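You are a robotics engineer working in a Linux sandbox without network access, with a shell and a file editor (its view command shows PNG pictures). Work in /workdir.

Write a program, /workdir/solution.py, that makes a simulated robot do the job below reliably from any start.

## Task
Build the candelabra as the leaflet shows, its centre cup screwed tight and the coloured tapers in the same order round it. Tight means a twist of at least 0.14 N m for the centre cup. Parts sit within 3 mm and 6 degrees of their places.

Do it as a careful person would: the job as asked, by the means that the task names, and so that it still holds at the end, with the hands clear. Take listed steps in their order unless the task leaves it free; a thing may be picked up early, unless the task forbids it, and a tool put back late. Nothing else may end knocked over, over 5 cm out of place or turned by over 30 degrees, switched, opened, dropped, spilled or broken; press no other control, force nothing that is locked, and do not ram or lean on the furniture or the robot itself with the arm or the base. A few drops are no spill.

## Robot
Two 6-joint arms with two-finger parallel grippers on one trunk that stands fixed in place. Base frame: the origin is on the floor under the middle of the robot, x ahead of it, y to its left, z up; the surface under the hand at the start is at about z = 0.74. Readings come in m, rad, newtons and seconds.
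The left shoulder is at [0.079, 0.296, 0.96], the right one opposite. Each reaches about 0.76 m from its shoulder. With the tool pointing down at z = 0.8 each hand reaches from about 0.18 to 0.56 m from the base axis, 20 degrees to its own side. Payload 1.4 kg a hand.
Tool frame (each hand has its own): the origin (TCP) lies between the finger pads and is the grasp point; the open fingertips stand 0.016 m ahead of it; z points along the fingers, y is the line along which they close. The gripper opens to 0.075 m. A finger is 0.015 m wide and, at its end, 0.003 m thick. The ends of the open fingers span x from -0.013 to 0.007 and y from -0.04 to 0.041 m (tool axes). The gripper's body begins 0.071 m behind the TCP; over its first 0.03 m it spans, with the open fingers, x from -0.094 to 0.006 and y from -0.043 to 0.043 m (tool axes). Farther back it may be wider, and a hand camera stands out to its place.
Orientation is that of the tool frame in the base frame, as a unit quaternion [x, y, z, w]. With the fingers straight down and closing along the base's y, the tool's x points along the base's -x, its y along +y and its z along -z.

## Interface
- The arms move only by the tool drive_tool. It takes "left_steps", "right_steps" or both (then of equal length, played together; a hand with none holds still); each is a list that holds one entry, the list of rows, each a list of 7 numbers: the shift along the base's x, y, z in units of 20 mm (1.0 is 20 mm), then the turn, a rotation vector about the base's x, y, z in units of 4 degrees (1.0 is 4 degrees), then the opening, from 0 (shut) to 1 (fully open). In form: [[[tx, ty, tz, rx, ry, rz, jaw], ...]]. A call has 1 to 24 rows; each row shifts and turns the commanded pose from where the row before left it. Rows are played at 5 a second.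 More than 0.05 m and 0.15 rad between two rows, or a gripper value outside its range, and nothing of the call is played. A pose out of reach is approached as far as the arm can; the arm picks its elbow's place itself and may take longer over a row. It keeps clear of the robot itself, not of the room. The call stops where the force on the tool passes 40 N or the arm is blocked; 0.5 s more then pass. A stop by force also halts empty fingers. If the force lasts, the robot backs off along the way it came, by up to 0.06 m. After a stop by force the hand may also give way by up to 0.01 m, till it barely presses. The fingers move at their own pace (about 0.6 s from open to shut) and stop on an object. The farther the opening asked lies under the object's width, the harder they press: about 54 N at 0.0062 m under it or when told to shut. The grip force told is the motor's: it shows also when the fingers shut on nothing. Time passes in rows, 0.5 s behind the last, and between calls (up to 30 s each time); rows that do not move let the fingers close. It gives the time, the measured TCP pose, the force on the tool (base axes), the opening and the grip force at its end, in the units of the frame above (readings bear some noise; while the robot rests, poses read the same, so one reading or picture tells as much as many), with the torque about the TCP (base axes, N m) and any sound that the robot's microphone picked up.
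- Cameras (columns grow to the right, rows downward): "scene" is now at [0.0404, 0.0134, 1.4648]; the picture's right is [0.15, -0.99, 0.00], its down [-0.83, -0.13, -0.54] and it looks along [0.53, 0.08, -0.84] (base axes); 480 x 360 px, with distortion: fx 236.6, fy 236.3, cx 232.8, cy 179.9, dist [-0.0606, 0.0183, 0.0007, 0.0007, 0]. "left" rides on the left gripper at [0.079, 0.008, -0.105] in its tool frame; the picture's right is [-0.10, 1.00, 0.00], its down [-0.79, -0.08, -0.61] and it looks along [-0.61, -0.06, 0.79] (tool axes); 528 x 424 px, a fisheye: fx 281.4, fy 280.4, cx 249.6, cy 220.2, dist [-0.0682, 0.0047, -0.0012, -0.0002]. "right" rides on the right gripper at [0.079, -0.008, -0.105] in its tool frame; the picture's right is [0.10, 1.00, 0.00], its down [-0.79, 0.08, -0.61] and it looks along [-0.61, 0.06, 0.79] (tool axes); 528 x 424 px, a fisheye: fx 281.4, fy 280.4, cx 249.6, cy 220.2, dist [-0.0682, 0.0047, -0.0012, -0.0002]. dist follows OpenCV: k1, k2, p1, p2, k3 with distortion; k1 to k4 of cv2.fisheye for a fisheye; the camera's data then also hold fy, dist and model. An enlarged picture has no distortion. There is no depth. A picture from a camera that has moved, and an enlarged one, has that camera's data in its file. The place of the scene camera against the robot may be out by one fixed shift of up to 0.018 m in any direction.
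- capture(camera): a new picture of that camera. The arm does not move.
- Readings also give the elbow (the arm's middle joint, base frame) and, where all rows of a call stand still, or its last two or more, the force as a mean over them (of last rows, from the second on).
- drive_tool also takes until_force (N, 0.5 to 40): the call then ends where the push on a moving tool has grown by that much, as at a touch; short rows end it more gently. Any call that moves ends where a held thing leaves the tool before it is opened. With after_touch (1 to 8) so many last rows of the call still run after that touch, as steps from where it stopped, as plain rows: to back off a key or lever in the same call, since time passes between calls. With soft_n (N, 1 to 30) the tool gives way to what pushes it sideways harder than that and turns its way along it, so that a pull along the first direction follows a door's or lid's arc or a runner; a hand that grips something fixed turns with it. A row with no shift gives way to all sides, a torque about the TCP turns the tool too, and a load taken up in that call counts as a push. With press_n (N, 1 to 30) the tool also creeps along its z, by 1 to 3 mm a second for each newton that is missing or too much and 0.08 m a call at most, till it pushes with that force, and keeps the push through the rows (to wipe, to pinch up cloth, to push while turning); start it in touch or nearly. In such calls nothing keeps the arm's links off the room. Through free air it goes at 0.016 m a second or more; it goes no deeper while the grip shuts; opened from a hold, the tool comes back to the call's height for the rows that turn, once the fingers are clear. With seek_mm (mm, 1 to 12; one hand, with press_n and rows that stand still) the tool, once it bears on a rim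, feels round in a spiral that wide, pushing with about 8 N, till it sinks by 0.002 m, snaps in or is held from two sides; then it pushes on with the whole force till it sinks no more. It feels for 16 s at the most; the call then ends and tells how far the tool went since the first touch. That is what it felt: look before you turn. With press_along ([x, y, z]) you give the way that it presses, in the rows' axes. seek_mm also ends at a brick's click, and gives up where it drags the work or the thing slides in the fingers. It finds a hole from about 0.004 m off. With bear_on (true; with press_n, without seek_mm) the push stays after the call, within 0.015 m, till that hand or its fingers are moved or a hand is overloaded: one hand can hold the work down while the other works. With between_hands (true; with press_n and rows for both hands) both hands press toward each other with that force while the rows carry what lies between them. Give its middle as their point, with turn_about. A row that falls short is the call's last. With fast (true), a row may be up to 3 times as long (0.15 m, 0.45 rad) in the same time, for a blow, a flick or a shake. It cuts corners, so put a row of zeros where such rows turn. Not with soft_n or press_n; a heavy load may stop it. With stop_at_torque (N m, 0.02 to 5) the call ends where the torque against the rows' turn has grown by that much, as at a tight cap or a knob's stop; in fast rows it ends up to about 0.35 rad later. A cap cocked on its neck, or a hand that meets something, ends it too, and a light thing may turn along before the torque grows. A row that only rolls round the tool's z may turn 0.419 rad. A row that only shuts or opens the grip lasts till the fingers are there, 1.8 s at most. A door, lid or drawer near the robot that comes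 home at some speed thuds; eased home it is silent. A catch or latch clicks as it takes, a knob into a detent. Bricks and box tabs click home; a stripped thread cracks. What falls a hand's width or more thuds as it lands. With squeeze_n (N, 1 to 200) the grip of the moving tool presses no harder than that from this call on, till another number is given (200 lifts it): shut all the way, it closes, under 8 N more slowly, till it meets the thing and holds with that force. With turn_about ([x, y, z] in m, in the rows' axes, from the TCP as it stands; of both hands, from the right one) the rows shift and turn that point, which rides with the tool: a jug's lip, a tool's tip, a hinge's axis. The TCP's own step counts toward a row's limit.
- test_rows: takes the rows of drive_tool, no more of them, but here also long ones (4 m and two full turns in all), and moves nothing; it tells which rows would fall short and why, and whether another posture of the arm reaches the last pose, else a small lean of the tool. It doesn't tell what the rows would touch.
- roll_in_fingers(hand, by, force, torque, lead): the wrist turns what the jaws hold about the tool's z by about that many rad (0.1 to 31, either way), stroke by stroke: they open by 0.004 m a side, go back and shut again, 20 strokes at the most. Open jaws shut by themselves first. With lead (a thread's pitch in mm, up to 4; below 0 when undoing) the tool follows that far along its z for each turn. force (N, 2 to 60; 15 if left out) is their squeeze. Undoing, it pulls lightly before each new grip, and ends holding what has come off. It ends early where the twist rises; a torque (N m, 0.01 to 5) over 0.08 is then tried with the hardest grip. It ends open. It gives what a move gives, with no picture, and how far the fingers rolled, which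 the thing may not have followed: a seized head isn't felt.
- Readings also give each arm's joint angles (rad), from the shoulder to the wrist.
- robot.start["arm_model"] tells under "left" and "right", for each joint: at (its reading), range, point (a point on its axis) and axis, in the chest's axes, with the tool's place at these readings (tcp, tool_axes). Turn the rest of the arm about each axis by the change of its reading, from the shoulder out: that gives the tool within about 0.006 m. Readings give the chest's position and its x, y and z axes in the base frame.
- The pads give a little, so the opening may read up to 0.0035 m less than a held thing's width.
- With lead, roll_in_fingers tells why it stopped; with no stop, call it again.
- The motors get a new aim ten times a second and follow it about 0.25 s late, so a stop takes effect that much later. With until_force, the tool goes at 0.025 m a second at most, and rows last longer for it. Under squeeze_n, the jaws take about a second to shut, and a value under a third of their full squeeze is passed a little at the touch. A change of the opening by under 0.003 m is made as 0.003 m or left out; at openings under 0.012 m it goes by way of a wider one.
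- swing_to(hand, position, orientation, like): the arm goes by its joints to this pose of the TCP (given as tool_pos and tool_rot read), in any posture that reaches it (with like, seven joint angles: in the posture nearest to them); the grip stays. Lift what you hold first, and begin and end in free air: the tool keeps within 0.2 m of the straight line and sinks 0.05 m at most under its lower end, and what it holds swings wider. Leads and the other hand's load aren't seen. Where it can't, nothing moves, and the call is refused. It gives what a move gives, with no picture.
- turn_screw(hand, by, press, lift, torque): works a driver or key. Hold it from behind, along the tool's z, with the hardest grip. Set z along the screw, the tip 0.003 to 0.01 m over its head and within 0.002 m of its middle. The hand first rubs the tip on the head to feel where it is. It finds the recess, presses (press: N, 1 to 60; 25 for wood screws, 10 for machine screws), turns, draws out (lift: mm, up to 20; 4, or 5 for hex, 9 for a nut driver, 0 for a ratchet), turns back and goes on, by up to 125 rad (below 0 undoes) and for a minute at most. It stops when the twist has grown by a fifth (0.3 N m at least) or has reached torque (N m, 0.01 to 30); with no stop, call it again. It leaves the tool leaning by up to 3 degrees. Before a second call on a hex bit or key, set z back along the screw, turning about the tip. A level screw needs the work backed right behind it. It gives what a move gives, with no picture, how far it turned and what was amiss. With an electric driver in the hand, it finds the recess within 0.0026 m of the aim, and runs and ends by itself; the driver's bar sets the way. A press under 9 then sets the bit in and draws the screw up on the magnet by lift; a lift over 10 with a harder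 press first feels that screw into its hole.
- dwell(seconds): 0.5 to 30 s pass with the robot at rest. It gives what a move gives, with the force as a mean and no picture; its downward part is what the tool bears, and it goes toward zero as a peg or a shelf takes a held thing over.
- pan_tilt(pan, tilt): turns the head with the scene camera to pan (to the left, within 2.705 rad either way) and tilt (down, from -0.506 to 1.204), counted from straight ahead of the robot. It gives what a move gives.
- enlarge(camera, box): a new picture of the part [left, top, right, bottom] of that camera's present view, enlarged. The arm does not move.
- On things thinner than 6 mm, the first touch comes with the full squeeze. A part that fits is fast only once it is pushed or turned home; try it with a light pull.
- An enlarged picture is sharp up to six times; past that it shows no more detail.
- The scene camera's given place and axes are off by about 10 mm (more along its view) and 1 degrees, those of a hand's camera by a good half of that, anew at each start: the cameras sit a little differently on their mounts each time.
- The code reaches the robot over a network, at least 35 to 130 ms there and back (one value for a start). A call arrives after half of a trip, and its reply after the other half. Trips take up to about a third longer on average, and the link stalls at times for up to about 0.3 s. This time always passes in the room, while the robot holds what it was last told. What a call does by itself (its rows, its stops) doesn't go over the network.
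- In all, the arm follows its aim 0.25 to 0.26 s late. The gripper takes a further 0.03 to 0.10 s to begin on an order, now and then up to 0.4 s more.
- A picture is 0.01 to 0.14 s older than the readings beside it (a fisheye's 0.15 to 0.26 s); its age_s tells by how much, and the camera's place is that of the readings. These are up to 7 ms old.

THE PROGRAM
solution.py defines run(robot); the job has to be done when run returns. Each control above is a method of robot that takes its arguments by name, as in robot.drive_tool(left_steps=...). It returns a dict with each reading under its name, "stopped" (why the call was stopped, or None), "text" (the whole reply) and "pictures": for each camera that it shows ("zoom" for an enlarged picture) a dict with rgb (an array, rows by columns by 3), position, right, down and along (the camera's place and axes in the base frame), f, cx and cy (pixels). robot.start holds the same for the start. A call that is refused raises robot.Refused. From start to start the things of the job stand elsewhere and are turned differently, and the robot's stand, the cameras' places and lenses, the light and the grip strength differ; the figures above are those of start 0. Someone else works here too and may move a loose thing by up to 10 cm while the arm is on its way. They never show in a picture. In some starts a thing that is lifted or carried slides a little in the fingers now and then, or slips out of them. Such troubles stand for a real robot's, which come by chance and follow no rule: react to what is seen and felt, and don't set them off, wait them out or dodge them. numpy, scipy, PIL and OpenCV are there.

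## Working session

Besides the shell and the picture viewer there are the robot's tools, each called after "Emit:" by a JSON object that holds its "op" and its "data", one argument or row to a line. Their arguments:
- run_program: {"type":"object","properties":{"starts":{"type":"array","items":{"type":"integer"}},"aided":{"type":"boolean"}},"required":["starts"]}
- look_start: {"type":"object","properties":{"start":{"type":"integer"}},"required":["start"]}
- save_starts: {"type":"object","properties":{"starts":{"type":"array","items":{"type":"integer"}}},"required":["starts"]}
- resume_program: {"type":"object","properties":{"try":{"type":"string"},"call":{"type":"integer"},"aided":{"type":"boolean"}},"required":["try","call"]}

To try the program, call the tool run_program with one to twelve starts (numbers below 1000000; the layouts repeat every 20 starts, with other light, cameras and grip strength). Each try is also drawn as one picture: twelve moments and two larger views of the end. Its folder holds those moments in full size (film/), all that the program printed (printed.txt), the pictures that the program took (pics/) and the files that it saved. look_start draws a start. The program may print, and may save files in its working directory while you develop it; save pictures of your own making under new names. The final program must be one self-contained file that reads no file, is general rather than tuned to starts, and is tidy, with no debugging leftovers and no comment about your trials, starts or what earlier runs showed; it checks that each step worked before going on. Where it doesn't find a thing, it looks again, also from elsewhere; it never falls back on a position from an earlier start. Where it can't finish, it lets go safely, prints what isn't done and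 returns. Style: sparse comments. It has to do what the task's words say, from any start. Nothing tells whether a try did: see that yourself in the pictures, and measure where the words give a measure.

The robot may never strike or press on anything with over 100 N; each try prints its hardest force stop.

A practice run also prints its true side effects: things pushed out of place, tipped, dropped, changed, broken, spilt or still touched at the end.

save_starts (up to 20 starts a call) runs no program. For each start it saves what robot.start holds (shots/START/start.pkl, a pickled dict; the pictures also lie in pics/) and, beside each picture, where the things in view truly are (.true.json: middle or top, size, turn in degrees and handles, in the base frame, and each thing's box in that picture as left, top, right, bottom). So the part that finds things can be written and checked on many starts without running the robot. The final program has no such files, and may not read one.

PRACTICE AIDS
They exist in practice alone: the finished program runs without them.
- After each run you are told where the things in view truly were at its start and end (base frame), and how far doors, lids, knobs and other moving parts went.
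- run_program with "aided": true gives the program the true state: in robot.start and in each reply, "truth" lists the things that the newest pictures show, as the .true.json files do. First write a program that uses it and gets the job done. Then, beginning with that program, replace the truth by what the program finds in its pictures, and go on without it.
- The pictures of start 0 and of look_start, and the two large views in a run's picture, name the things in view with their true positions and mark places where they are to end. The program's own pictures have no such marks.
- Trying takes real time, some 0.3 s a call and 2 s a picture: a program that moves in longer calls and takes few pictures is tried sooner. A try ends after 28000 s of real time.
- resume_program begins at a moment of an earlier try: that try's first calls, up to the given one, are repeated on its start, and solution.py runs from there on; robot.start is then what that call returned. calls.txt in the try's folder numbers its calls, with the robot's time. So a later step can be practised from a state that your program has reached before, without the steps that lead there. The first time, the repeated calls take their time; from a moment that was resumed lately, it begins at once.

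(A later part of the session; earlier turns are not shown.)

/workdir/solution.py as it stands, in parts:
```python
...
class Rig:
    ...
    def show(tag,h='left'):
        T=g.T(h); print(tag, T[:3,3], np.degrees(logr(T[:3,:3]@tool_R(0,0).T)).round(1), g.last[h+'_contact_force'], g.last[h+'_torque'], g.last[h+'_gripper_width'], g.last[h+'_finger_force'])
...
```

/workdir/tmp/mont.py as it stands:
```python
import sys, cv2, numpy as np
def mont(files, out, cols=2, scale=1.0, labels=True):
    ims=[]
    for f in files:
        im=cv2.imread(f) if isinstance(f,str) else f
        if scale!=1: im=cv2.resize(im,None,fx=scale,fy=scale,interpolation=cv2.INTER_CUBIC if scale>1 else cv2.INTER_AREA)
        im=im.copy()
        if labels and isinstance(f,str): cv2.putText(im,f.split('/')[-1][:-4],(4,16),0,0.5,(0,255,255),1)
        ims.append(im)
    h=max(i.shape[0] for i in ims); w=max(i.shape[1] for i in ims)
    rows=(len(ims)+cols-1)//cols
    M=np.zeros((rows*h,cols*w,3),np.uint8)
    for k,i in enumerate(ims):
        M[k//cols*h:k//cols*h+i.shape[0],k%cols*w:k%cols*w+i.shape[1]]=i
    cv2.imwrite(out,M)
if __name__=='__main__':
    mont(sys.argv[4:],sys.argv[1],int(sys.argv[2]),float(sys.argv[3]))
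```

Emit:
{"op": "run_program", "data": {
  "starts": [2],
  "aided": true
}}

```text
start 2: the program ran to its end; ended at 61 s after 48 calls; force stops 0; side effects: none; picture: runs/006_start2/film.png
truly, at the start (base frame, m): candelabra foot middle [0.497, 0.048, 0.794], turned 27.0 degrees; candelabra arm middle [0.366, 0.442, 0.78], turned 90.0 degrees; candelabra arm middle [0.417, 0.443, 0.78], turned 90.0 degrees; candelabra arm middle [0.47, 0.443, 0.78], turned 90.0 degrees; candelabra arm middle [0.521, 0.443, 0.78], turned 90.0 degrees; candelabra arm middle [0.626, 0.385, 0.759], turned 100.0 degrees; drip dish middle [0.398, -0.119, 0.754], turned 98.0 degrees; blue taper middle [0.61, -0.22, 0.807], turned -91.0 degrees; drip dish middle [0.377, -0.244, 0.754], turned -50.0 degrees; teal taper middle [0.551, -0.151, 0.807], turned -91.0 degrees; drip dish middle [0.389, -0.35, 0.752], turned 20.0 degrees; yellow taper middle [0.608, -0.288, 0.807], turned -91.0 degrees; drip dish middle [0.477, -0.132, 0.754], turned -91.0 degrees; orange taper middle [0.548, -0.287, 0.807], turned -91.0 degrees; drip dish middle [0.475, -0.217, 0.754], turned -91.0 degrees; pink taper middle [0.611, -0.152, 0.807], turned -91.0 degrees
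truly, at the end (base frame, m): candelabra foot middle [0.376, 0.117, 0.794], turned 64.0 degrees; candelabra arm middle [0.366, 0.442, 0.78], turned 90.0 degrees; candelabra arm middle [0.417, 0.443, 0.78], turned 90.0 degrees; candelabra arm middle [0.47, 0.443, 0.78], turned 90.0 degrees; candelabra arm middle [0.521, 0.443, 0.78], turned 90.0 degrees; candelabra arm middle [0.626, 0.385, 0.759], turned 100.0 degrees; drip dish middle [0.398, -0.119, 0.754], turned 98.0 degrees; blue taper middle [0.61, -0.22, 0.807], turned -91.0 degrees; drip dish middle [0.377, -0.244, 0.754], turned -50.0 degrees; teal taper middle [0.551, -0.151, 0.807], turned -91.0 degrees; drip dish middle [0.389, -0.35, 0.752], turned 20.0 degrees; yellow taper middle [0.608, -0.288, 0.807], turned -91.0 degrees; drip dish middle [0.477, -0.132, 0.754], turned -91.0 degrees; orange taper middle [0.548, -0.287, 0.807], turned -91.0 degrees; drip dish middle [0.475, -0.217, 0.754], turned -91.0 degrees; pink taper middle [0.611, -0.152, 0.807], turned -91.0 degrees
closed [0.2969 0.1796 0.9974] [ -5.5 -17.  -35.8] [-1.4, 0.5, -2.1] [-0.05, -0.06, -0.02] 0.0 40.3
.4 [0.2972 0.1801 0.9971] [ -5.4 -16.8 -35.3] [-1.8, 1.7, -0.4] [-0.04, -0.04, -0.01] 0.0299 0.0
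pre [0.4628 0.0594 0.895 ] [ -8.8 -30.9 -30.4] [-0.4, 0.6, 0.4] [0.0, 0.04, -0.02] 0.0749 0.0
in [0.4903 0.0412 0.8228] [ -8.7 -30.8 -30.7] [-2.5, 1.4, 0.6] [0.02, 0.02, 0.01] 0.0749 0.1
shut [0.4895 0.0388 0.822 ] [ -8.9 -30.3 -30.8] [-2.9, 2.7, -0.4] [-0.31, 0.07, -0.11] 0.0637 53.8
pull [0.4638 0.0549 0.8236] [-10.1 -35.3 -30.4] [5.5, -4.9, -0.4] [-0.12, 0.12, -0.03] 0.0637 53.0
pull [0.4097 0.0866 0.8232] [-10.  -34.4 -30.3] [5.1, -4.2, 0.5] [-0.16, 0.03, -0.08] 0.0637 53.2
turn [0.3831 0.0846 0.8196] [ -1.7 -29.    5.4] [-2.8, 0.4, -0.7] [-0.5, -0.05, -0.45] 0.0637 52.9
lift [0.3767 0.0902 0.8233] [  0.3 -26.6   8. ] [-1.2, -1.7, -12.7] [-0.53, -0.16, -0.04] 0.0637 52.9
lift [0.3692 0.1    0.8277] [  3.  -24.3   7.5] [1.8, -1.6, -14.5] [-0.42, -0.15, -0.01] 0.0637 53.3
down [0.3687 0.1014 0.8216] [  2.7 -25.1   6.7] [-6.3, 4.9, 10.0] [-1.34, -0.09, -0.26] 0.0637 53.2
open [0.3851 0.1021 0.8198] [  3.4 -29.7   7.9] [-0.1, 0.3, 0.5] [-0.06, 0.01, 0.01] 0.0749 0.8
```

```bash
cd /workdir; d=$(ls -d runs/* | tail -1); cd $d/pics; python3 /workdir/tmp/mont.py /workdir/tmp/a.png 4 0.9 $(ls *zoom.png | sed -n 1,8p);  python3 /workdir/tmp/mont.py /workdir/tmp/b.png 4 0.9 $(ls *zoom.png | sed -n '9,$p'); ls *zoom.png | tr '\n' ' '
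```

```text
004_zoom.png 007_zoom.png 009_zoom.png 011_zoom.png 014_zoom.png 016_zoom.png 018_zoom.png 021_zoom.png 023_zoom.png 026_zoom.png 028_zoom.png 033_zoom.png 035_zoom.png 037_zoom.png 043_zoom.png 046_zoom.png 054_zoom.png 056_zoom.png 
```

View /workdir/tmp/a.png

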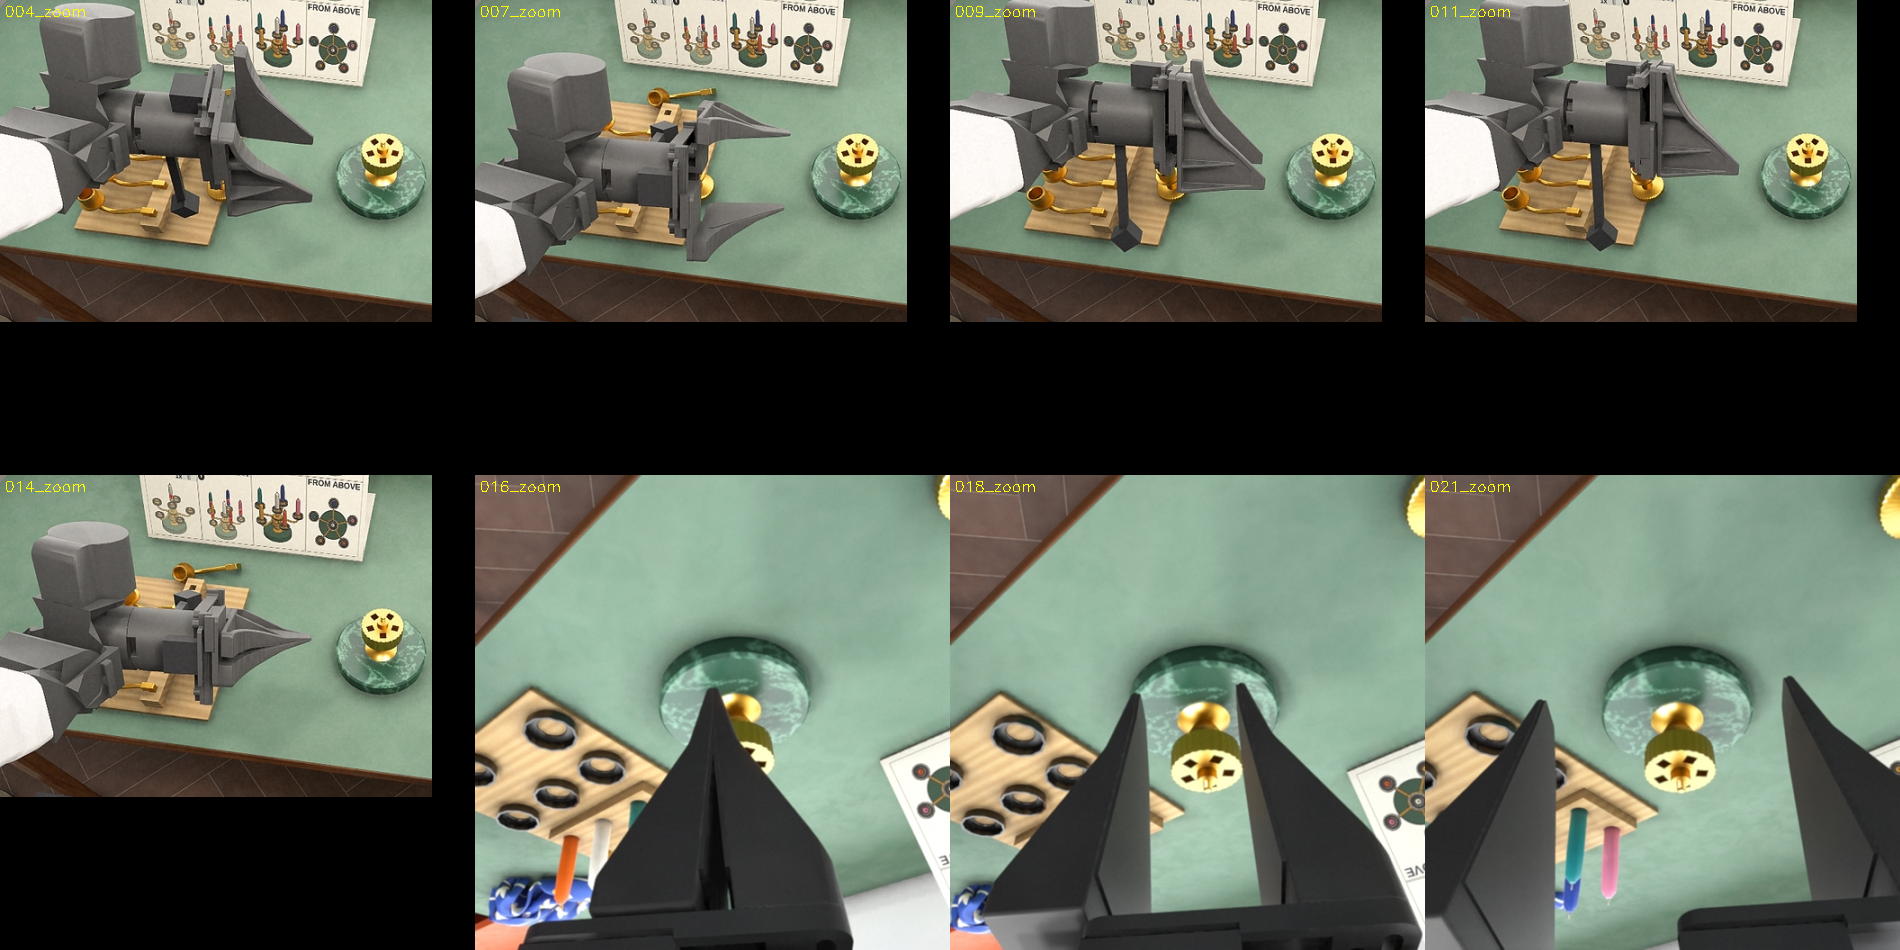

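View /workdir/tmp/b.png

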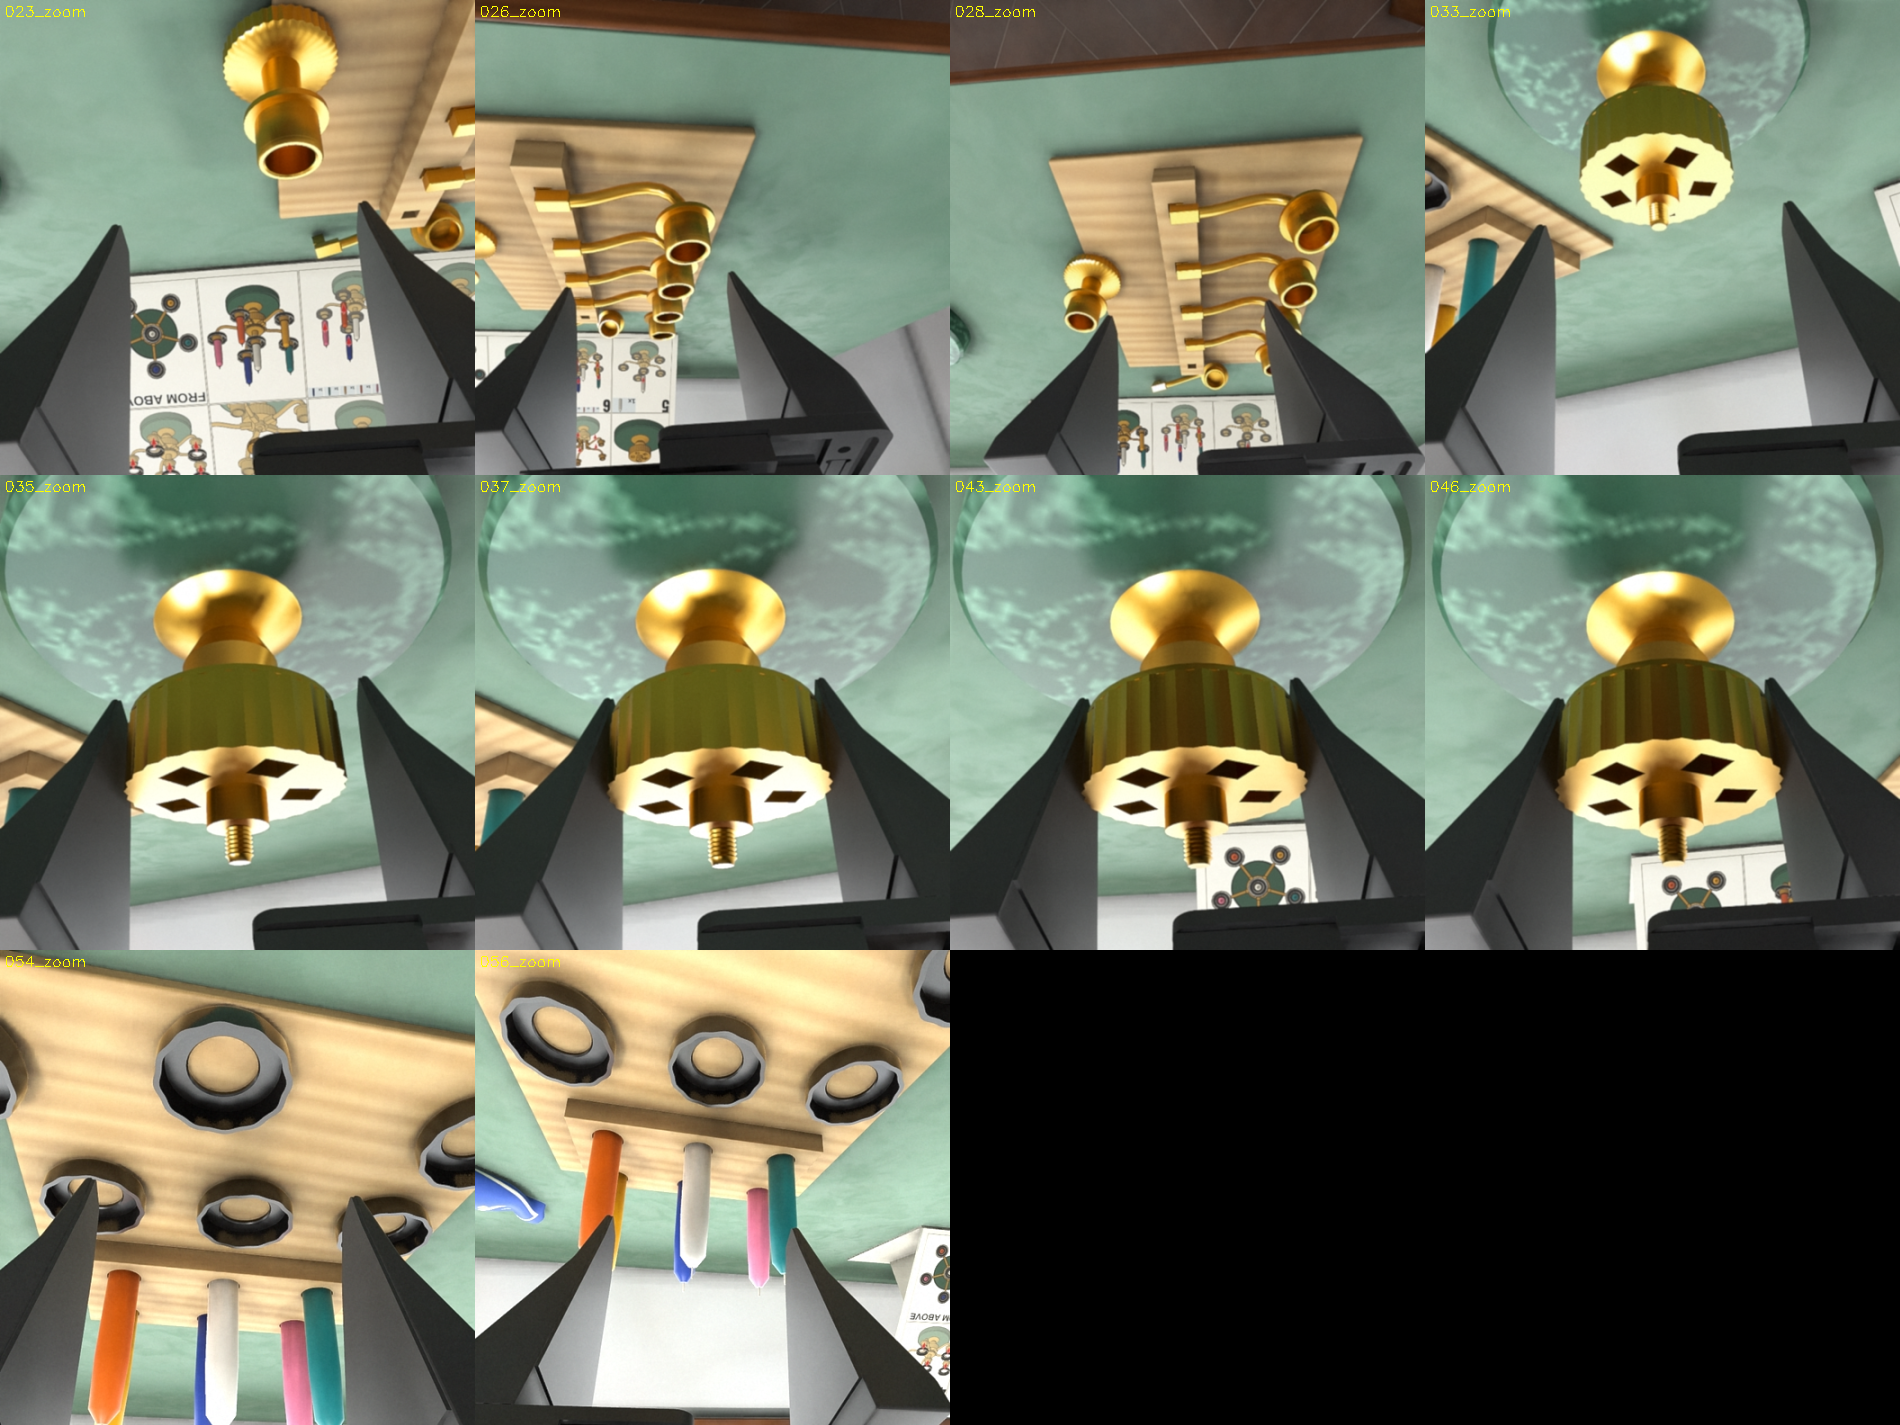

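```bash
cd /workdir
cat > src/10_geom.py <<'E'
"""Builds the candelabra of the leaflet: arms, centre cup, drip dishes, tapers."""
import itertools
import math

import cv2
import numpy as np
from scipy.spatial import ConvexHull
from scipy.spatial.transform import Rotation

cv2.setNumThreads(1)

MM = 0.001
DEG = math.pi / 180
TABLE = 0.74
BOARD = TABLE + 8 * MM
EX, EY, UP = np.eye(3)
HANDS = ("left", "right")


class Failed(Exception):
    """A step did not work."""


# ---------------------------------------------------------------- geometry

def norm(v):
    return float(np.linalg.norm(v))


def unit(v):
    v = np.asarray(v, float)
    return v / (np.linalg.norm(v, axis=-1, keepdims=True) + 1e-12)


def wrap(angle, period=2 * math.pi):
    return (angle + period / 2) % period - period / 2


def bearing(v):
    return math.atan2(v[1], v[0])


def heading(angle):
    return np.array([math.cos(angle), math.sin(angle), 0.0])


def skew(v):
    return np.array([[0, -v[2], v[1]], [v[2], 0, -v[0]], [-v[1], v[0], 0]])


def rot(v):
    return cv2.Rodrigues(np.asarray(v, float))[0]


def log_rot(R):
    axis = np.array([R[2, 1] - R[1, 2], R[0, 2] - R[2, 0], R[1, 0] - R[0, 1]]) / 2
    sine, cosine = norm(axis), (np.trace(R) - 1) / 2
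    if cosine < -0.99:
        return Rotation.from_matrix(R).as_rotvec()
    return axis * (math.atan2(sine, cosine) / sine if sine > 1e-9 else 1.0)


def align(a, b):
    """The least rotation that takes direction a to direction b."""
    axis = np.cross(a, b)
    return rot(unit(axis) * math.atan2(norm(axis), np.dot(a, b)))


def pose(R=None, p=(0, 0, 0)):
    T = np.eye(4)
    if R is not None:
        T[:3, :3] = R
    T[:3, 3] = p
    return T


def inv(T):
    return pose(T[:3, :3].T, -T[:3, :3].T @ T[:3, 3])


def apply(T, points):
    return np.asarray(points, float) @ T[:3, :3].T + T[:3, 3]


def shifted(T, by):
    return pose(T[:3, :3], T[:3, 3] + by)


def nudged(T, step):
    return pose(rot(step[3:]) @ T[:3, :3], T[:3, 3] + step[:3])


def between(A, B):
    """The shift and turn, in base axes, from pose A to pose B."""
    return np.r_[B[:3, 3] - A[:3, 3], log_rot(B[:3, :3] @ A[:3, :3].T)]


def turned_about(T, point, R):
    return pose(R @ T[:3, :3], point + R @ (T[:3, 3] - point))


def tilt_of(T):
    return math.acos(min(1.0, max(-1.0, T[2, 2])))


def tool_axes(yaw, pitch):
    """Fingers down, leaning by pitch toward yaw, closing along a level line."""
    return rot(yaw * UP) @ rot(-pitch * EY) @ np.diag([-1.0, 1.0, -1.0])


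class Picture:
    """A picture, and the pose of its camera on the body that carries it."""

    def __init__(self, data, carrier, mount):
        self.rgb = np.asarray(data["rgb"])
        self.height, self.width = self.rgb.shape[:2]
        self.f = np.array([data["f"], data.get("fy", data["f"])])
        self.centre = np.array([data["cx"], data["cy"]])
        self.model, self.dist = data.get("model"), data.get("dist")
        self.carrier, self.mount = carrier, mount
        self.layers = {}

    @staticmethod
    def stated_pose(data):
        axes = np.array([data["right"], data["down"], data["along"]], float).T
        return pose(Rotation.from_matrix(axes).as_matrix(), data["position"])

    @property
    def T(self):
        return self.carrier.T @ self.mount

    def to_pixels(self, c):
        x = c[..., :2] / np.maximum(c[..., 2:], 1e-3)
        if self.model == "fisheye":
            r = np.hypot(c[..., :1], c[..., 1:2]) + 1e-12
            angle = np.arctan2(r, c[..., 2:])
            x = c[..., :2] / r * angle * (1 + self.dist[0] * angle ** 2 + self.dist[1] * angle ** 4)
        elif self.model:
            r2 = (x ** 2).sum(-1, keepdims=True)
            x = x * (1 + self.dist[0] * r2 + self.dist[1] * r2 ** 2)
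        return x * self.f + self.centre

    def project(self, points):
        return self.to_pixels(apply(inv(self.T), points))

    def rays(self, pixels):
        bent = (np.asarray(pixels, float) - self.centre) / self.f
        x = bent
        for _ in range(6 if self.model else 0):
            r2 = (x ** 2).sum(-1, keepdims=True)
            x = bent / (1 + self.dist[0] * r2 + self.dist[1] * r2 ** 2)
        return unit(np.concatenate([x, np.ones_like(x[..., :1])], -1)) @ self.T[:3, :3].T

    def on_level(self, pixels, z):
        rays, eye = self.rays(pixels), self.T[:3, 3]
        return eye + rays * (z - eye[2]) / np.minimum(rays[..., 2:], -0.05)

    def holds(self, pixels, margin=0):
        return ((pixels >= margin) & (pixels <= np.array([self.width, self.height]) - 1 - margin)).all(-1)

    def smooth(self):
        if "smooth" not in self.layers:
            self.layers["smooth"] = cv2.GaussianBlur(self.rgb.astype(np.float32), (0, 0), 0.7)
        return self.layers["smooth"]


def sample(image, pixels):
    pixels = np.asarray(pixels, np.float32)
    grid = pixels.reshape(len(pixels), -1, 2)
    values = cv2.remap(image, grid, None, cv2.INTER_LINEAR, borderMode=cv2.BORDER_REPLICATE)
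    return values.reshape(pixels.shape[:-1] + image.shape[2:])
E
cat > src/20_shape.py <<'E'
# ---------------------------------------------------------------- shapes

OUTLINE, CREASE, HOLE = 0, 1, 2


class Shape:
    """Turned profiles, convex blocks and a bent tube, with the edges they show a camera."""

    def __init__(self, tint=None, spacing=1.5 * MM):
        self.tint, self.spacing = tint, spacing
        self.cones, self.blocks, self.tube, self.pieces = np.zeros((0, 6)), [], None, []
        self.fixed = np.zeros((0, 7))
        self.balls = np.zeros((0, 4))

    def path(self, points, kind, closed=False):
        """An edge; a hole lies to its left."""
        points = np.asarray(points, float)
        points = np.vstack([points, points[:1]]) if closed else points
        along = np.r_[0, np.cumsum(np.linalg.norm(np.diff(points, axis=0), axis=1))]
        count = max(2, int(along[-1] / self.spacing))
        at = (np.arange(count) + 0.5) * along[-1] / count
        i = np.searchsorted(along, at) - 1
        tangents = unit(points[i + 1] - points[i])
        places = points[i] + tangents * (at - along[i])[:, None]
        self.fixed = np.vstack([self.fixed, np.c_[places, tangents, np.full(count, kind)]])
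        return self

    def circle(self, r, z, kind, x=0.0, lobes=0, depth=0.0):
        a = np.linspace(0, 2 * math.pi, 192, endpoint=False)
        r = r - depth * np.abs(np.sin(lobes * a / 2))
        return self.path(np.c_[x + r * np.cos(a), r * np.sin(a), np.full(len(a), z)], kind, True)

    def turned(self, profile, x=0.0, creases=(), plain=()):
        """A profile of (radius, height) points in mm; plain ones give no edges."""
        profile = np.array(profile, float) * MM
        a = np.linspace(0, 2 * math.pi, 20, endpoint=False)
        rings = [np.c_[x + r * np.cos(a), r * np.sin(a), np.full(20, z)] for r, z in profile]
        for i, (r, z) in enumerate(profile):
            if r > 0 and i not in plain:
                self.circle(r, z, CREASE if i in creases else OUTLINE, x)
            if i:
                r0, z0 = profile[i - 1]
                limb = not (i in plain and i - 1 in plain)
                self.cones = np.vstack([self.cones, [x, r0, z0, r, z, limb]])
                if abs(z - z0) > 0.4 * MM:
                    self.pieces.append(np.vstack(rings[i - 1:i + 1]))
        return self

    def block(self, corners, kind=OUTLINE):
        corners = np.asarray(corners, float)
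        hull = ConvexHull(corners)
        self.blocks.append(np.unique(hull.equations.round(6), axis=0))
        self.pieces.append(corners)
        for i, face in enumerate(hull.simplices if kind is not None else ()):
            for k, j in enumerate(hull.neighbors[i]):
                if j > i and hull.equations[i, :3] @ hull.equations[j, :3] < 0.97:
                    self.path(corners[np.delete(face, k)], kind)
        return self

    def box(self, low, high, kind=OUTLINE):
        return self.block(np.array(list(itertools.product(*zip(low, high)))) * MM, kind)

    def bent(self, points, radius):
        self.tube = (np.asarray(points, float), radius)
        cube = unit(np.array([c for c in itertools.product((-1, 0, 1), repeat=3) if any(c)])) * radius
        self.pieces += [np.vstack([a + cube, b + cube]) for a, b in zip(points, points[1:])]
        return self

    def filled(self, balls):
        """Balls (x, y, z, radius in mm) that stand for the shape when keeping clear of it."""
        self.balls = np.vstack([self.balls, np.array(balls, float) * MM])
        return self

    def done(self):
        self.hull = np.vstack(self.pieces)
        self.hull = self.hull[ConvexHull(self.hull).vertices]
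        self.middle = (self.hull.min(0) + self.hull.max(0)) / 2
        self.radius = np.linalg.norm(self.hull - self.middle, axis=1).max() * 1.02
        return self

    def edges(self, eye):
        """Rows of place, tangent and kind, for an eye given in the shape's frame."""
        rows = [self.fixed]
        for x, r0, z0, r1, z1, limb in self.cones:
            if not limb or abs(z1 - z0) < 1.2 * MM:
                continue
            cosine = (r0 + (r1 - r0) * (eye[2] - z0) / (z1 - z0)) / math.hypot(eye[0] - x, eye[1])
            if abs(cosine) >= 1:
                continue
            count = max(1, int(math.hypot(r1 - r0, z1 - z0) / self.spacing))
            share = ((np.arange(count) + 0.5) / count)[:, None]
            for side in (-1, 1):
                out = heading(math.atan2(eye[1], eye[0] - x) + side * math.acos(cosine))
                a, b = x * EX + r0 * out + z0 * UP, x * EX + r1 * out + z1 * UP
                rows.append(np.c_[a + share * (b - a), np.tile(np.r_[unit(b - a), OUTLINE], (count, 1))])
        if self.tube:
            points, radius = self.tube
            steps = np.diff(points, axis=0)
            places = np.vstack([points[:-1] + share * steps for share in (0.17, 0.5, 0.83)])
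            tangents = np.tile(unit(steps), (3, 1))
            out = unit(np.cross(tangents, places - eye)) * radius
            rows += [np.c_[places + side * out, tangents, np.full(len(out), OUTLINE)] for side in (-1, 1)]
        return np.vstack(rows)

    def depth(self, eye, rays):
        """How far each ray from the eye goes till it meets the shape."""
        found = np.full(len(rays), np.inf)
        to_middle = self.middle - eye
        near = to_middle @ to_middle - (rays @ to_middle) ** 2 < self.radius ** 2
        d = rays[near]
        if not len(d):
            return found
        hits = []
        with np.errstate(all="ignore"):
            if len(self.cones):
                x, r0, z0, r1, z1, _ = self.cones.T
                z1 = np.where(abs(z1 - z0) < 1e-5, z0 + 1e-5, z1)
                slope = (r1 - r0) / (z1 - z0)
                r_eye, dz = r0 + slope * (eye[2] - z0), d[:, 2:]
                a = (d[:, :2] ** 2).sum(1, keepdims=True) - (slope * dz) ** 2
                b = d[:, :1] * (eye[0] - x) + d[:, 1:2] * eye[1] - r_eye * slope * dz
                root = np.sqrt(b * b - a * ((eye[0] - x) ** 2 + eye[1] ** 2 - r_eye ** 2))
                for t in ((root - b) / a, (-root - b) / a):
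                    z = eye[2] + t * dz
                    hits.append(np.where(((z - z0) * (z - z1) <= 0) & (t > 0), t, np.inf).min(1))
            for planes in self.blocks:
                rate = d @ planes[:, :3].T
                t = -(planes[:, :3] @ eye + planes[:, 3]) / rate
                enter, leave = np.where(rate < 0, t, 0).max(1), np.where(rate > 0, t, np.inf).min(1)
                hits.append(np.where(enter < leave, enter, np.inf))
            if self.tube:
                points, radius = self.tube
                a, step = points[:-1] - eye, np.diff(points, axis=0)
                da, ds = d @ a.T, d @ step.T
                aa, a_s, ss = (a * a).sum(1), (a * step).sum(1), (step * step).sum(1)
                share = np.clip((da * ds - a_s) / (ss - ds * ds + 1e-12), 0, 1)
                t = da + share * ds
                inside = radius ** 2 - (aa + 2 * share * a_s + share * share * ss - t * t)
                hits.append(np.where(inside > 0, t - np.sqrt(inside), np.inf).min(1))
        found[near] = np.min(hits, axis=0)
        return found


class Body:
    """A thing with a pose in the base frame."""

    def __init__(self, name, shape, T):
        self.name, self.shape, self.T = name, shape, T
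        self.match = 0.0

    @property
    def p(self):
        return self.T[:3, 3]

    def point(self, local):
        return apply(self.T, local)

    def middle(self):
        return self.point(self.shape.middle)

    def balls(self, T=None):
        balls = self.shape.balls
        return np.c_[apply(self.T if T is None else T, balls[:, :3]), balls[:, 3]]
E
cat > src/30_fit.py <<'E'
# ---------------------------------------------------------------- fitting shapes to pictures

def brass_tint(rgb):
    r, g, b = rgb[..., 0], rgb[..., 1], rgb[..., 2]
    return np.clip(5.0 * ((0.5 * r + 0.5 * np.minimum(g, r) - b) / (r + g + b + 45) - 0.06), 0, 1.3)


def black_tint(rgb):
    high, low = rgb.max(-1), rgb.min(-1)
    return np.clip(1.25 - (high - low) / 45 - high / 350, 0, 1)


def wood_tint(rgb):
    return np.clip(0.4 + 6 * (rgb[..., 0] - rgb[..., 1]) / (rgb.sum(-1) + 45), 0, 1)


def wax_tint(colour):
    wanted = np.array(colour, np.float32) / sum(colour)

    def tint(rgb):
        share = (rgb + 5) / (rgb.sum(-1, keepdims=True) + 15)
        return np.clip(1.15 - 5 * np.linalg.norm(share - wanted, axis=-1), 0, 1)
    return tint


class Tie:
    """What is believed of a body's pose, on its own or relative to another body."""

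    def __init__(self, body, spread, on=None, T=None):
        self.body, self.on = body, on
        self.T = T if T is not None else body.T.copy() if on is None else inv(on.T) @ body.T
        spread = np.asarray(spread, float)
        self.weight = np.diag(spread ** -2.0) if spread.ndim == 1 else np.linalg.inv(spread)

    def linear(self):
        """The error in the believed pose's axes, and how it grows with each body's nudge."""
        believed = self.T if self.on is None else self.on.T @ self.T
        back = np.kron(np.eye(2), believed[:3, :3].T)
        slopes = {self.body: back}
        if self.on is not None:
            lever = np.eye(6)
            lever[:3, 3:] = -skew(self.body.p - self.on.p)
            slopes[self.on] = -back @ lever
        return back @ between(believed, self.body.T), slopes


def spread(shift, turn):
    """Standard deviations along and about x, y and z, from mm and degrees."""
    return np.r_[np.ones(3) * shift * MM, np.ones(3) * turn * DEG]


class Edges:
    """The edges of one body that a picture should show."""

    def __init__(self, picture, body, others, most=420):
        self.picture, self.body = picture, body
        eye = picture.T[:3, 3]
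        rows = body.shape.edges(apply(inv(body.T), eye))
        self.local, self.tangent, self.kind = rows[:, :3], rows[:, 3:6], rows[:, 6]
        self.side = np.zeros(len(rows))
        pixels, normals, seen_from = self.view()
        self.keep(picture.holds(pixels, 4) & (seen_from[:, 2] > 0.03))
        self.keep(np.arange(len(self.local)) % (len(self.local) // (3 * most) + 1) == 0)
        pixels, normals, seen_from = self.view()
        distance = np.linalg.norm(seen_from, axis=1)
        close = np.maximum(0.35 * MM * picture.f[0] / distance, 0.5)[:, None]
        probes = pixels + normals * np.array([-close, close, -close - 2.2, close + 2.2])
        rays = picture.rays(probes.reshape(-1, 2))
        bodies = [body] + [b for b in others if b is not body]
        depths = np.array([b.shape.depth(apply(inv(b.T), eye), rays @ b.T[:3, :3]) for b in bodies])
        depths = depths.reshape(len(bodies), 4, -1)
        first = depths.min(0)
        owner = np.where(np.isfinite(first), depths.argmin(0), -1)
        covered = (owner[2:] > 0) & (first[2:] < distance - 3 * MM)
        visible = (first[:2].max(0) > distance - 1.5 * MM) & ~covered.any(0)
        own = owner == 0
        border = (own[0] != own[1]) & (own[0] == own[2]) & (own[1] == own[3])
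        alike = np.array([b.shape.tint is body.shape.tint for b in bodies] + [False])
        against_other = ~alike[np.where(own[2], owner[3], owner[2])]
        self.side = np.where(border & against_other, np.where(own[0], -1.0, 1.0), 0.0)
        step = np.abs(np.minimum(first[0], 9) - np.minimum(first[1], 9)) > 8 * MM
        self.keep(visible & (border | own[2] & own[3] & ((self.kind != OUTLINE) | step)))
        self.keep(np.arange(len(self.local)) % (len(self.local) // most + 1) == 0)
        self.offsets = self.strengths = None

    def keep(self, which):
        self.local, self.tangent = self.local[which], self.tangent[which]
        self.kind, self.side = self.kind[which], self.side[which]

    def view(self):
        to_camera = inv(self.picture.T) @ self.body.T
        c = apply(to_camera, self.local)
        pixels = self.picture.to_pixels(c)
        along = unit(self.picture.to_pixels(c + 1e-4 * self.tangent @ to_camera[:3, :3].T) - pixels)
        return pixels, np.c_[along[:, 1], -along[:, 0]], c

    def response(self, reach):
        """How much each step across each edge looks like that edge."""
        pixels, normals, _ = self.view()
        steps = np.arange(-reach - 4, reach + 5)
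        lines = pixels[:, None] + steps[:, None] * normals[:, None]
        along = np.c_[-normals[:, 1], normals[:, 0]][:, None]
        strips = [sample(self.picture.smooth(), lines + k * along) for k in (-1.2, 1.2)]
        colour = (strips[0] + strips[1]) / 2
        return pixels, normals, self.likeness(colour, self.picture.holds(lines[:, 3:-3], 1))

    def likeness(self, colour, inside):
        change = np.linalg.norm(colour[:, 4:-2] - colour[:, 2:-4], axis=-1)
        strength = change / (change + 22)
        tint = self.body.shape.tint(colour)
        rise = (tint[:, 6:] + tint[:, 5:-1] - tint[:, 1:-5] - tint[:, :-6]) / 2
        fitting = np.where(self.side[:, None] == 0, 0.6, np.clip(0.35 + 2.2 * self.side[:, None] * rise, 0.06, 1))
        light = colour.sum(-1)
        darkens = (light[:, 1:-5] - light[:, 5:-1]) / (light[:, 1:-5] + light[:, 5:-1] + 30)
        fitting = np.where(self.kind[:, None] == HOLE, np.clip(0.2 + 3.5 * darkens, 0.03, 1.2), fitting)
        return change, strength * fitting * inside

    def search(self, reach):
        """Keeps the three likeliest places of each edge."""
        self.pixels, self.normals, (change, score) = self.response(reach)
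        before, at, after = change[:, :-2], change[:, 1:-1], change[:, 2:]
        peaks = np.where((at >= before) & (at > after), score[:, 1:-1], 0)
        fine = np.clip((before - after) / (2 * np.minimum(before - 2 * at + after, -1e-6)), -0.5, 0.5)
        places = np.arange(-reach, reach + 1) + fine
        best = np.argsort(-peaks * np.exp(-0.5 * (places / reach) ** 2), axis=1)[:, :3]
        self.offsets = np.take_along_axis(places, best, 1)
        self.strengths = np.take_along_axis(peaks, best, 1)

    def linear(self, width):
        """Residuals in pixels, their weights, and how they follow a shift of each point."""
        pixels, _, c = self.view()
        gaps = self.offsets - ((pixels - self.pixels) * self.normals).sum(1, keepdims=True)
        odds = self.strengths ** 2 * np.exp(-0.5 * (gaps / width) ** 2)
        total = odds.sum(1) + 1e-12
        weight = total / (total + 0.06)
        nf = self.normals * self.picture.f
        slope = np.c_[nf, -(nf * c[:, :2]).sum(1) / c[:, 2]] / c[:, 2:]
        return (odds * gaps).sum(1) / total, weight, slope @ self.picture.T[:3, :3].T


class Fit:
    """Moves the tied bodies till their edges lie on those in the pictures."""

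    def __init__(self, pictures, shown, ties, hiding=()):
        self.pictures, self.shown, self.ties = pictures, list(shown), ties
        self.others = self.shown + [b for b in hiding if b not in self.shown]
        self.free = list(dict.fromkeys(tie.body for tie in ties))
        self.slot = {b: slice(6 * i, 6 * i + 6) for i, b in enumerate(self.free)}
        self.edges, self.covariance, self.strain = [], None, 0.0

    def trace(self, most=420):
        pairs = [(p, b) for p in self.pictures for b in self.shown if in_sight(p, b)]
        edges = [Edges(p, b, [o for o in self.others if in_sight(p, o)], most) for p, b in pairs]
        self.edges = [e for e in edges if len(e.local) > 3]

    def rows(self, edges, slope):
        J = np.zeros((len(slope), 6 * len(self.free)))
        points = edges.body.point(edges.local)
        for body, sign in ((edges.body, 1), (edges.picture.carrier, -1)):
            if body in self.slot:
                J[:, self.slot[body]] += sign * np.c_[slope, np.cross(points - body.p, slope)]
        return J

    def normal_equations(self, width):
        size = 6 * len(self.free)
        H, g, self.strain = np.zeros((size, size)), np.zeros(size), 0.0
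        for tie in self.ties:
            error, slopes = tie.linear()
            J = np.zeros((6, size))
            for body, slope in slopes.items():
                if body in self.slot:
                    J[:, self.slot[body]] = slope
            H += J.T @ tie.weight @ J
            g -= J.T @ tie.weight @ error
            self.strain += error @ tie.weight @ error
        for edges in self.edges:
            gaps, weight, slope = edges.linear(width)
            J = self.rows(edges, slope)
            weight = weight / (1.3 * width ** 2 + (0.25 * MM) ** 2 * (slope ** 2).sum(1))
            H += J.T @ (J * weight[:, None])
            g += J.T @ (weight * gaps)
        return H, g

    def refine(self, widths=(5, 3, 1.8, 1.1, 0.8), most=420):
        for i, width in enumerate(widths):
            if i % 2 == 0:
                self.trace(most)
            for edges in self.edges:
                edges.search(int(2.2 * width + 2))
            for _ in range(3):
                H, g = self.normal_equations(width)
                step = np.linalg.solve(H, g)
                for body in self.free:
                    body.T = nudged(body.T, step[self.slot[body]])
        self.covariance = np.linalg.inv(H)
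        self.grade()
        return self

    def grade(self):
        """Gives each body the share of its edges that were found in place."""
        self.found, self.sought = dict.fromkeys(self.shown, 0.0), dict.fromkeys(self.shown, 0)
        for edges in self.edges:
            self.found[edges.body] += edges.linear(1.0)[1].sum()
            self.sought[edges.body] += len(edges.local)
        for body in self.shown:
            body.match = self.found[body] / (self.sought[body] + 5)
        self.match = sum(self.found.values()) / (sum(self.sought.values()) + 5)

    def spread_of(self, body, on=None):
        """The covariance of a body's pose in its own axes, alone or relative to another."""
        J = np.zeros((6, 6 * len(self.free)))
        for b, slope in Tie(body, np.ones(6), on).linear()[1].items():
            if b in self.slot:
                J[:, self.slot[b]] = slope
        return J @ self.covariance @ J.T


def in_sight(picture, body):
    c = apply(inv(picture.T), body.middle())
    if c[2] < 0.02:
        return c[2] > -body.shape.radius and norm(c) < 2 * body.shape.radius
    size = 1.3 * picture.f[0] * body.shape.radius * norm(c) / c[2] ** 2
    return bool(picture.holds(picture.to_pixels(c), -size))
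E
cat > dev/devlib.py <<'E'
import glob, pickle, time, sys, os
os.environ['OPENBLAS_NUM_THREADS']='1'
for _f in sorted(glob.glob('/workdir/src/*.py')):
    exec(compile(open(_f).read(), _f, 'exec'))
sys.path.insert(0,'/workdir/tmp')
from mont import mont
np.set_printoptions(precision=4, suppress=True, linewidth=170)
def zooms(run):
    L=pickle.load(open(glob.glob(f'/workdir/runs/{run}*/log.pkl')[0],'rb')); out=[]; last={}
    for n,k,r,t in L:
        last={**last,**{a:b for a,b in r.items() if a!='pictures'}}
        if 'zoom' in r['pictures']: out.append((k['camera'],r['pictures']['zoom'],last))
    return L[0][2],out
def stated(d):
    c=Body('cam',None,Picture.stated_pose(d)); return Picture(d,c,np.eye(4))
def overlay(pic, bodies, hiding=(), scale=2, crop=True, pad=14):
    im=cv2.resize(pic.rgb[...,::-1],None,fx=scale,fy=scale,interpolation=cv2.INTER_CUBIC); allp=[]
    for b in bodies:
        if not in_sight(pic,b): continue
        e=Edges(pic,b,[o for o in list(bodies)+list(hiding) if in_sight(pic,o)],900)
        if not len(e.local): continue
        px,_,_=e.view(); allp.append(px)
        for p,s,k in zip(px,e.side,e.kind):
            q=((p+0.5)*scale-0.5)*16
            cv2.circle(im,(int(q[0]),int(q[1])),14,(255,0,255) if s else (255,255,0) if k==HOLE else (255,40,0),-1,cv2.LINE_AA,4)
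    if crop and allp:
        a=np.vstack(allp); lo=np.maximum(a.min(0)-pad,0)*scale; hi=(a.max(0)+pad)*scale
        im=im[int(lo[1]):int(hi[1]),int(lo[0]):int(hi[0])]
    return im
def pack(ims,out,W=1900):
    rows=[[]]; 
    for im in ims:
        im=im[:,:W]
        if rows[-1] and sum(i.shape[1] for i in rows[-1])+im.shape[1]>W: rows.append([])
        rows[-1].append(im)
    w=max(sum(i.shape[1] for i in r) for r in rows)
    M=np.zeros((sum(max(i.shape[0] for i in r) for r in rows),w,3),np.uint8); y=0
    for r in rows:
        x=0
        for i in r: M[y:y+i.shape[0],x:x+i.shape[1]]=i; x+=i.shape[1]
        y+=max(i.shape[0] for i in r)
    cv2.imwrite(out,M)
E
cat > tmp/t.py <<'E'
exec(open('/workdir/dev/devlib.py').read())
s,Z=zooms('005_start7'); s2,Z2=zooms('006_start2'); s3,Z3=zooms('003_start2') if 0 else (0,0)
a=cv2.resize(Z[4][1]['rgb'][80:225,80:400,::-1],None,fx=4,fy=4,interpolation=cv2.INTER_CUBIC)
b=cv2.resize(Z2[8][1]['rgb'][0:210,230:400,::-1],None,fx=3,fy=3,interpolation=cv2.INTER_CUBIC)
c=cv2.resize(Z2[16][1]['rgb'][50:210,160:340,::-1],None,fx=3.5,fy=3.5,interpolation=cv2.INTER_CUBIC)
d=cv2.resize(Z2[16][1]['rgb'][340:528,80:400,::-1],None,fx=3,fy=3,interpolation=cv2.INTER_CUBIC)
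pack([a,b,c,d],'tmp/a.png')
print([ (z[1]['f'],z[1]['rgb'].shape) for z in Z+Z2[5:7]])
E
python3 tmp/t.py
```

```text
[(654.4, (358, 480, 3)), (1508.4, (358, 480, 3)), (657.5, (358, 480, 3)), (704.6, (358, 480, 3)), (1613.0, (358, 480, 3)), (1644.5, (358, 480, 3)), (531.8, (528, 528, 3)), (531.8, (528, 528, 3))]
```

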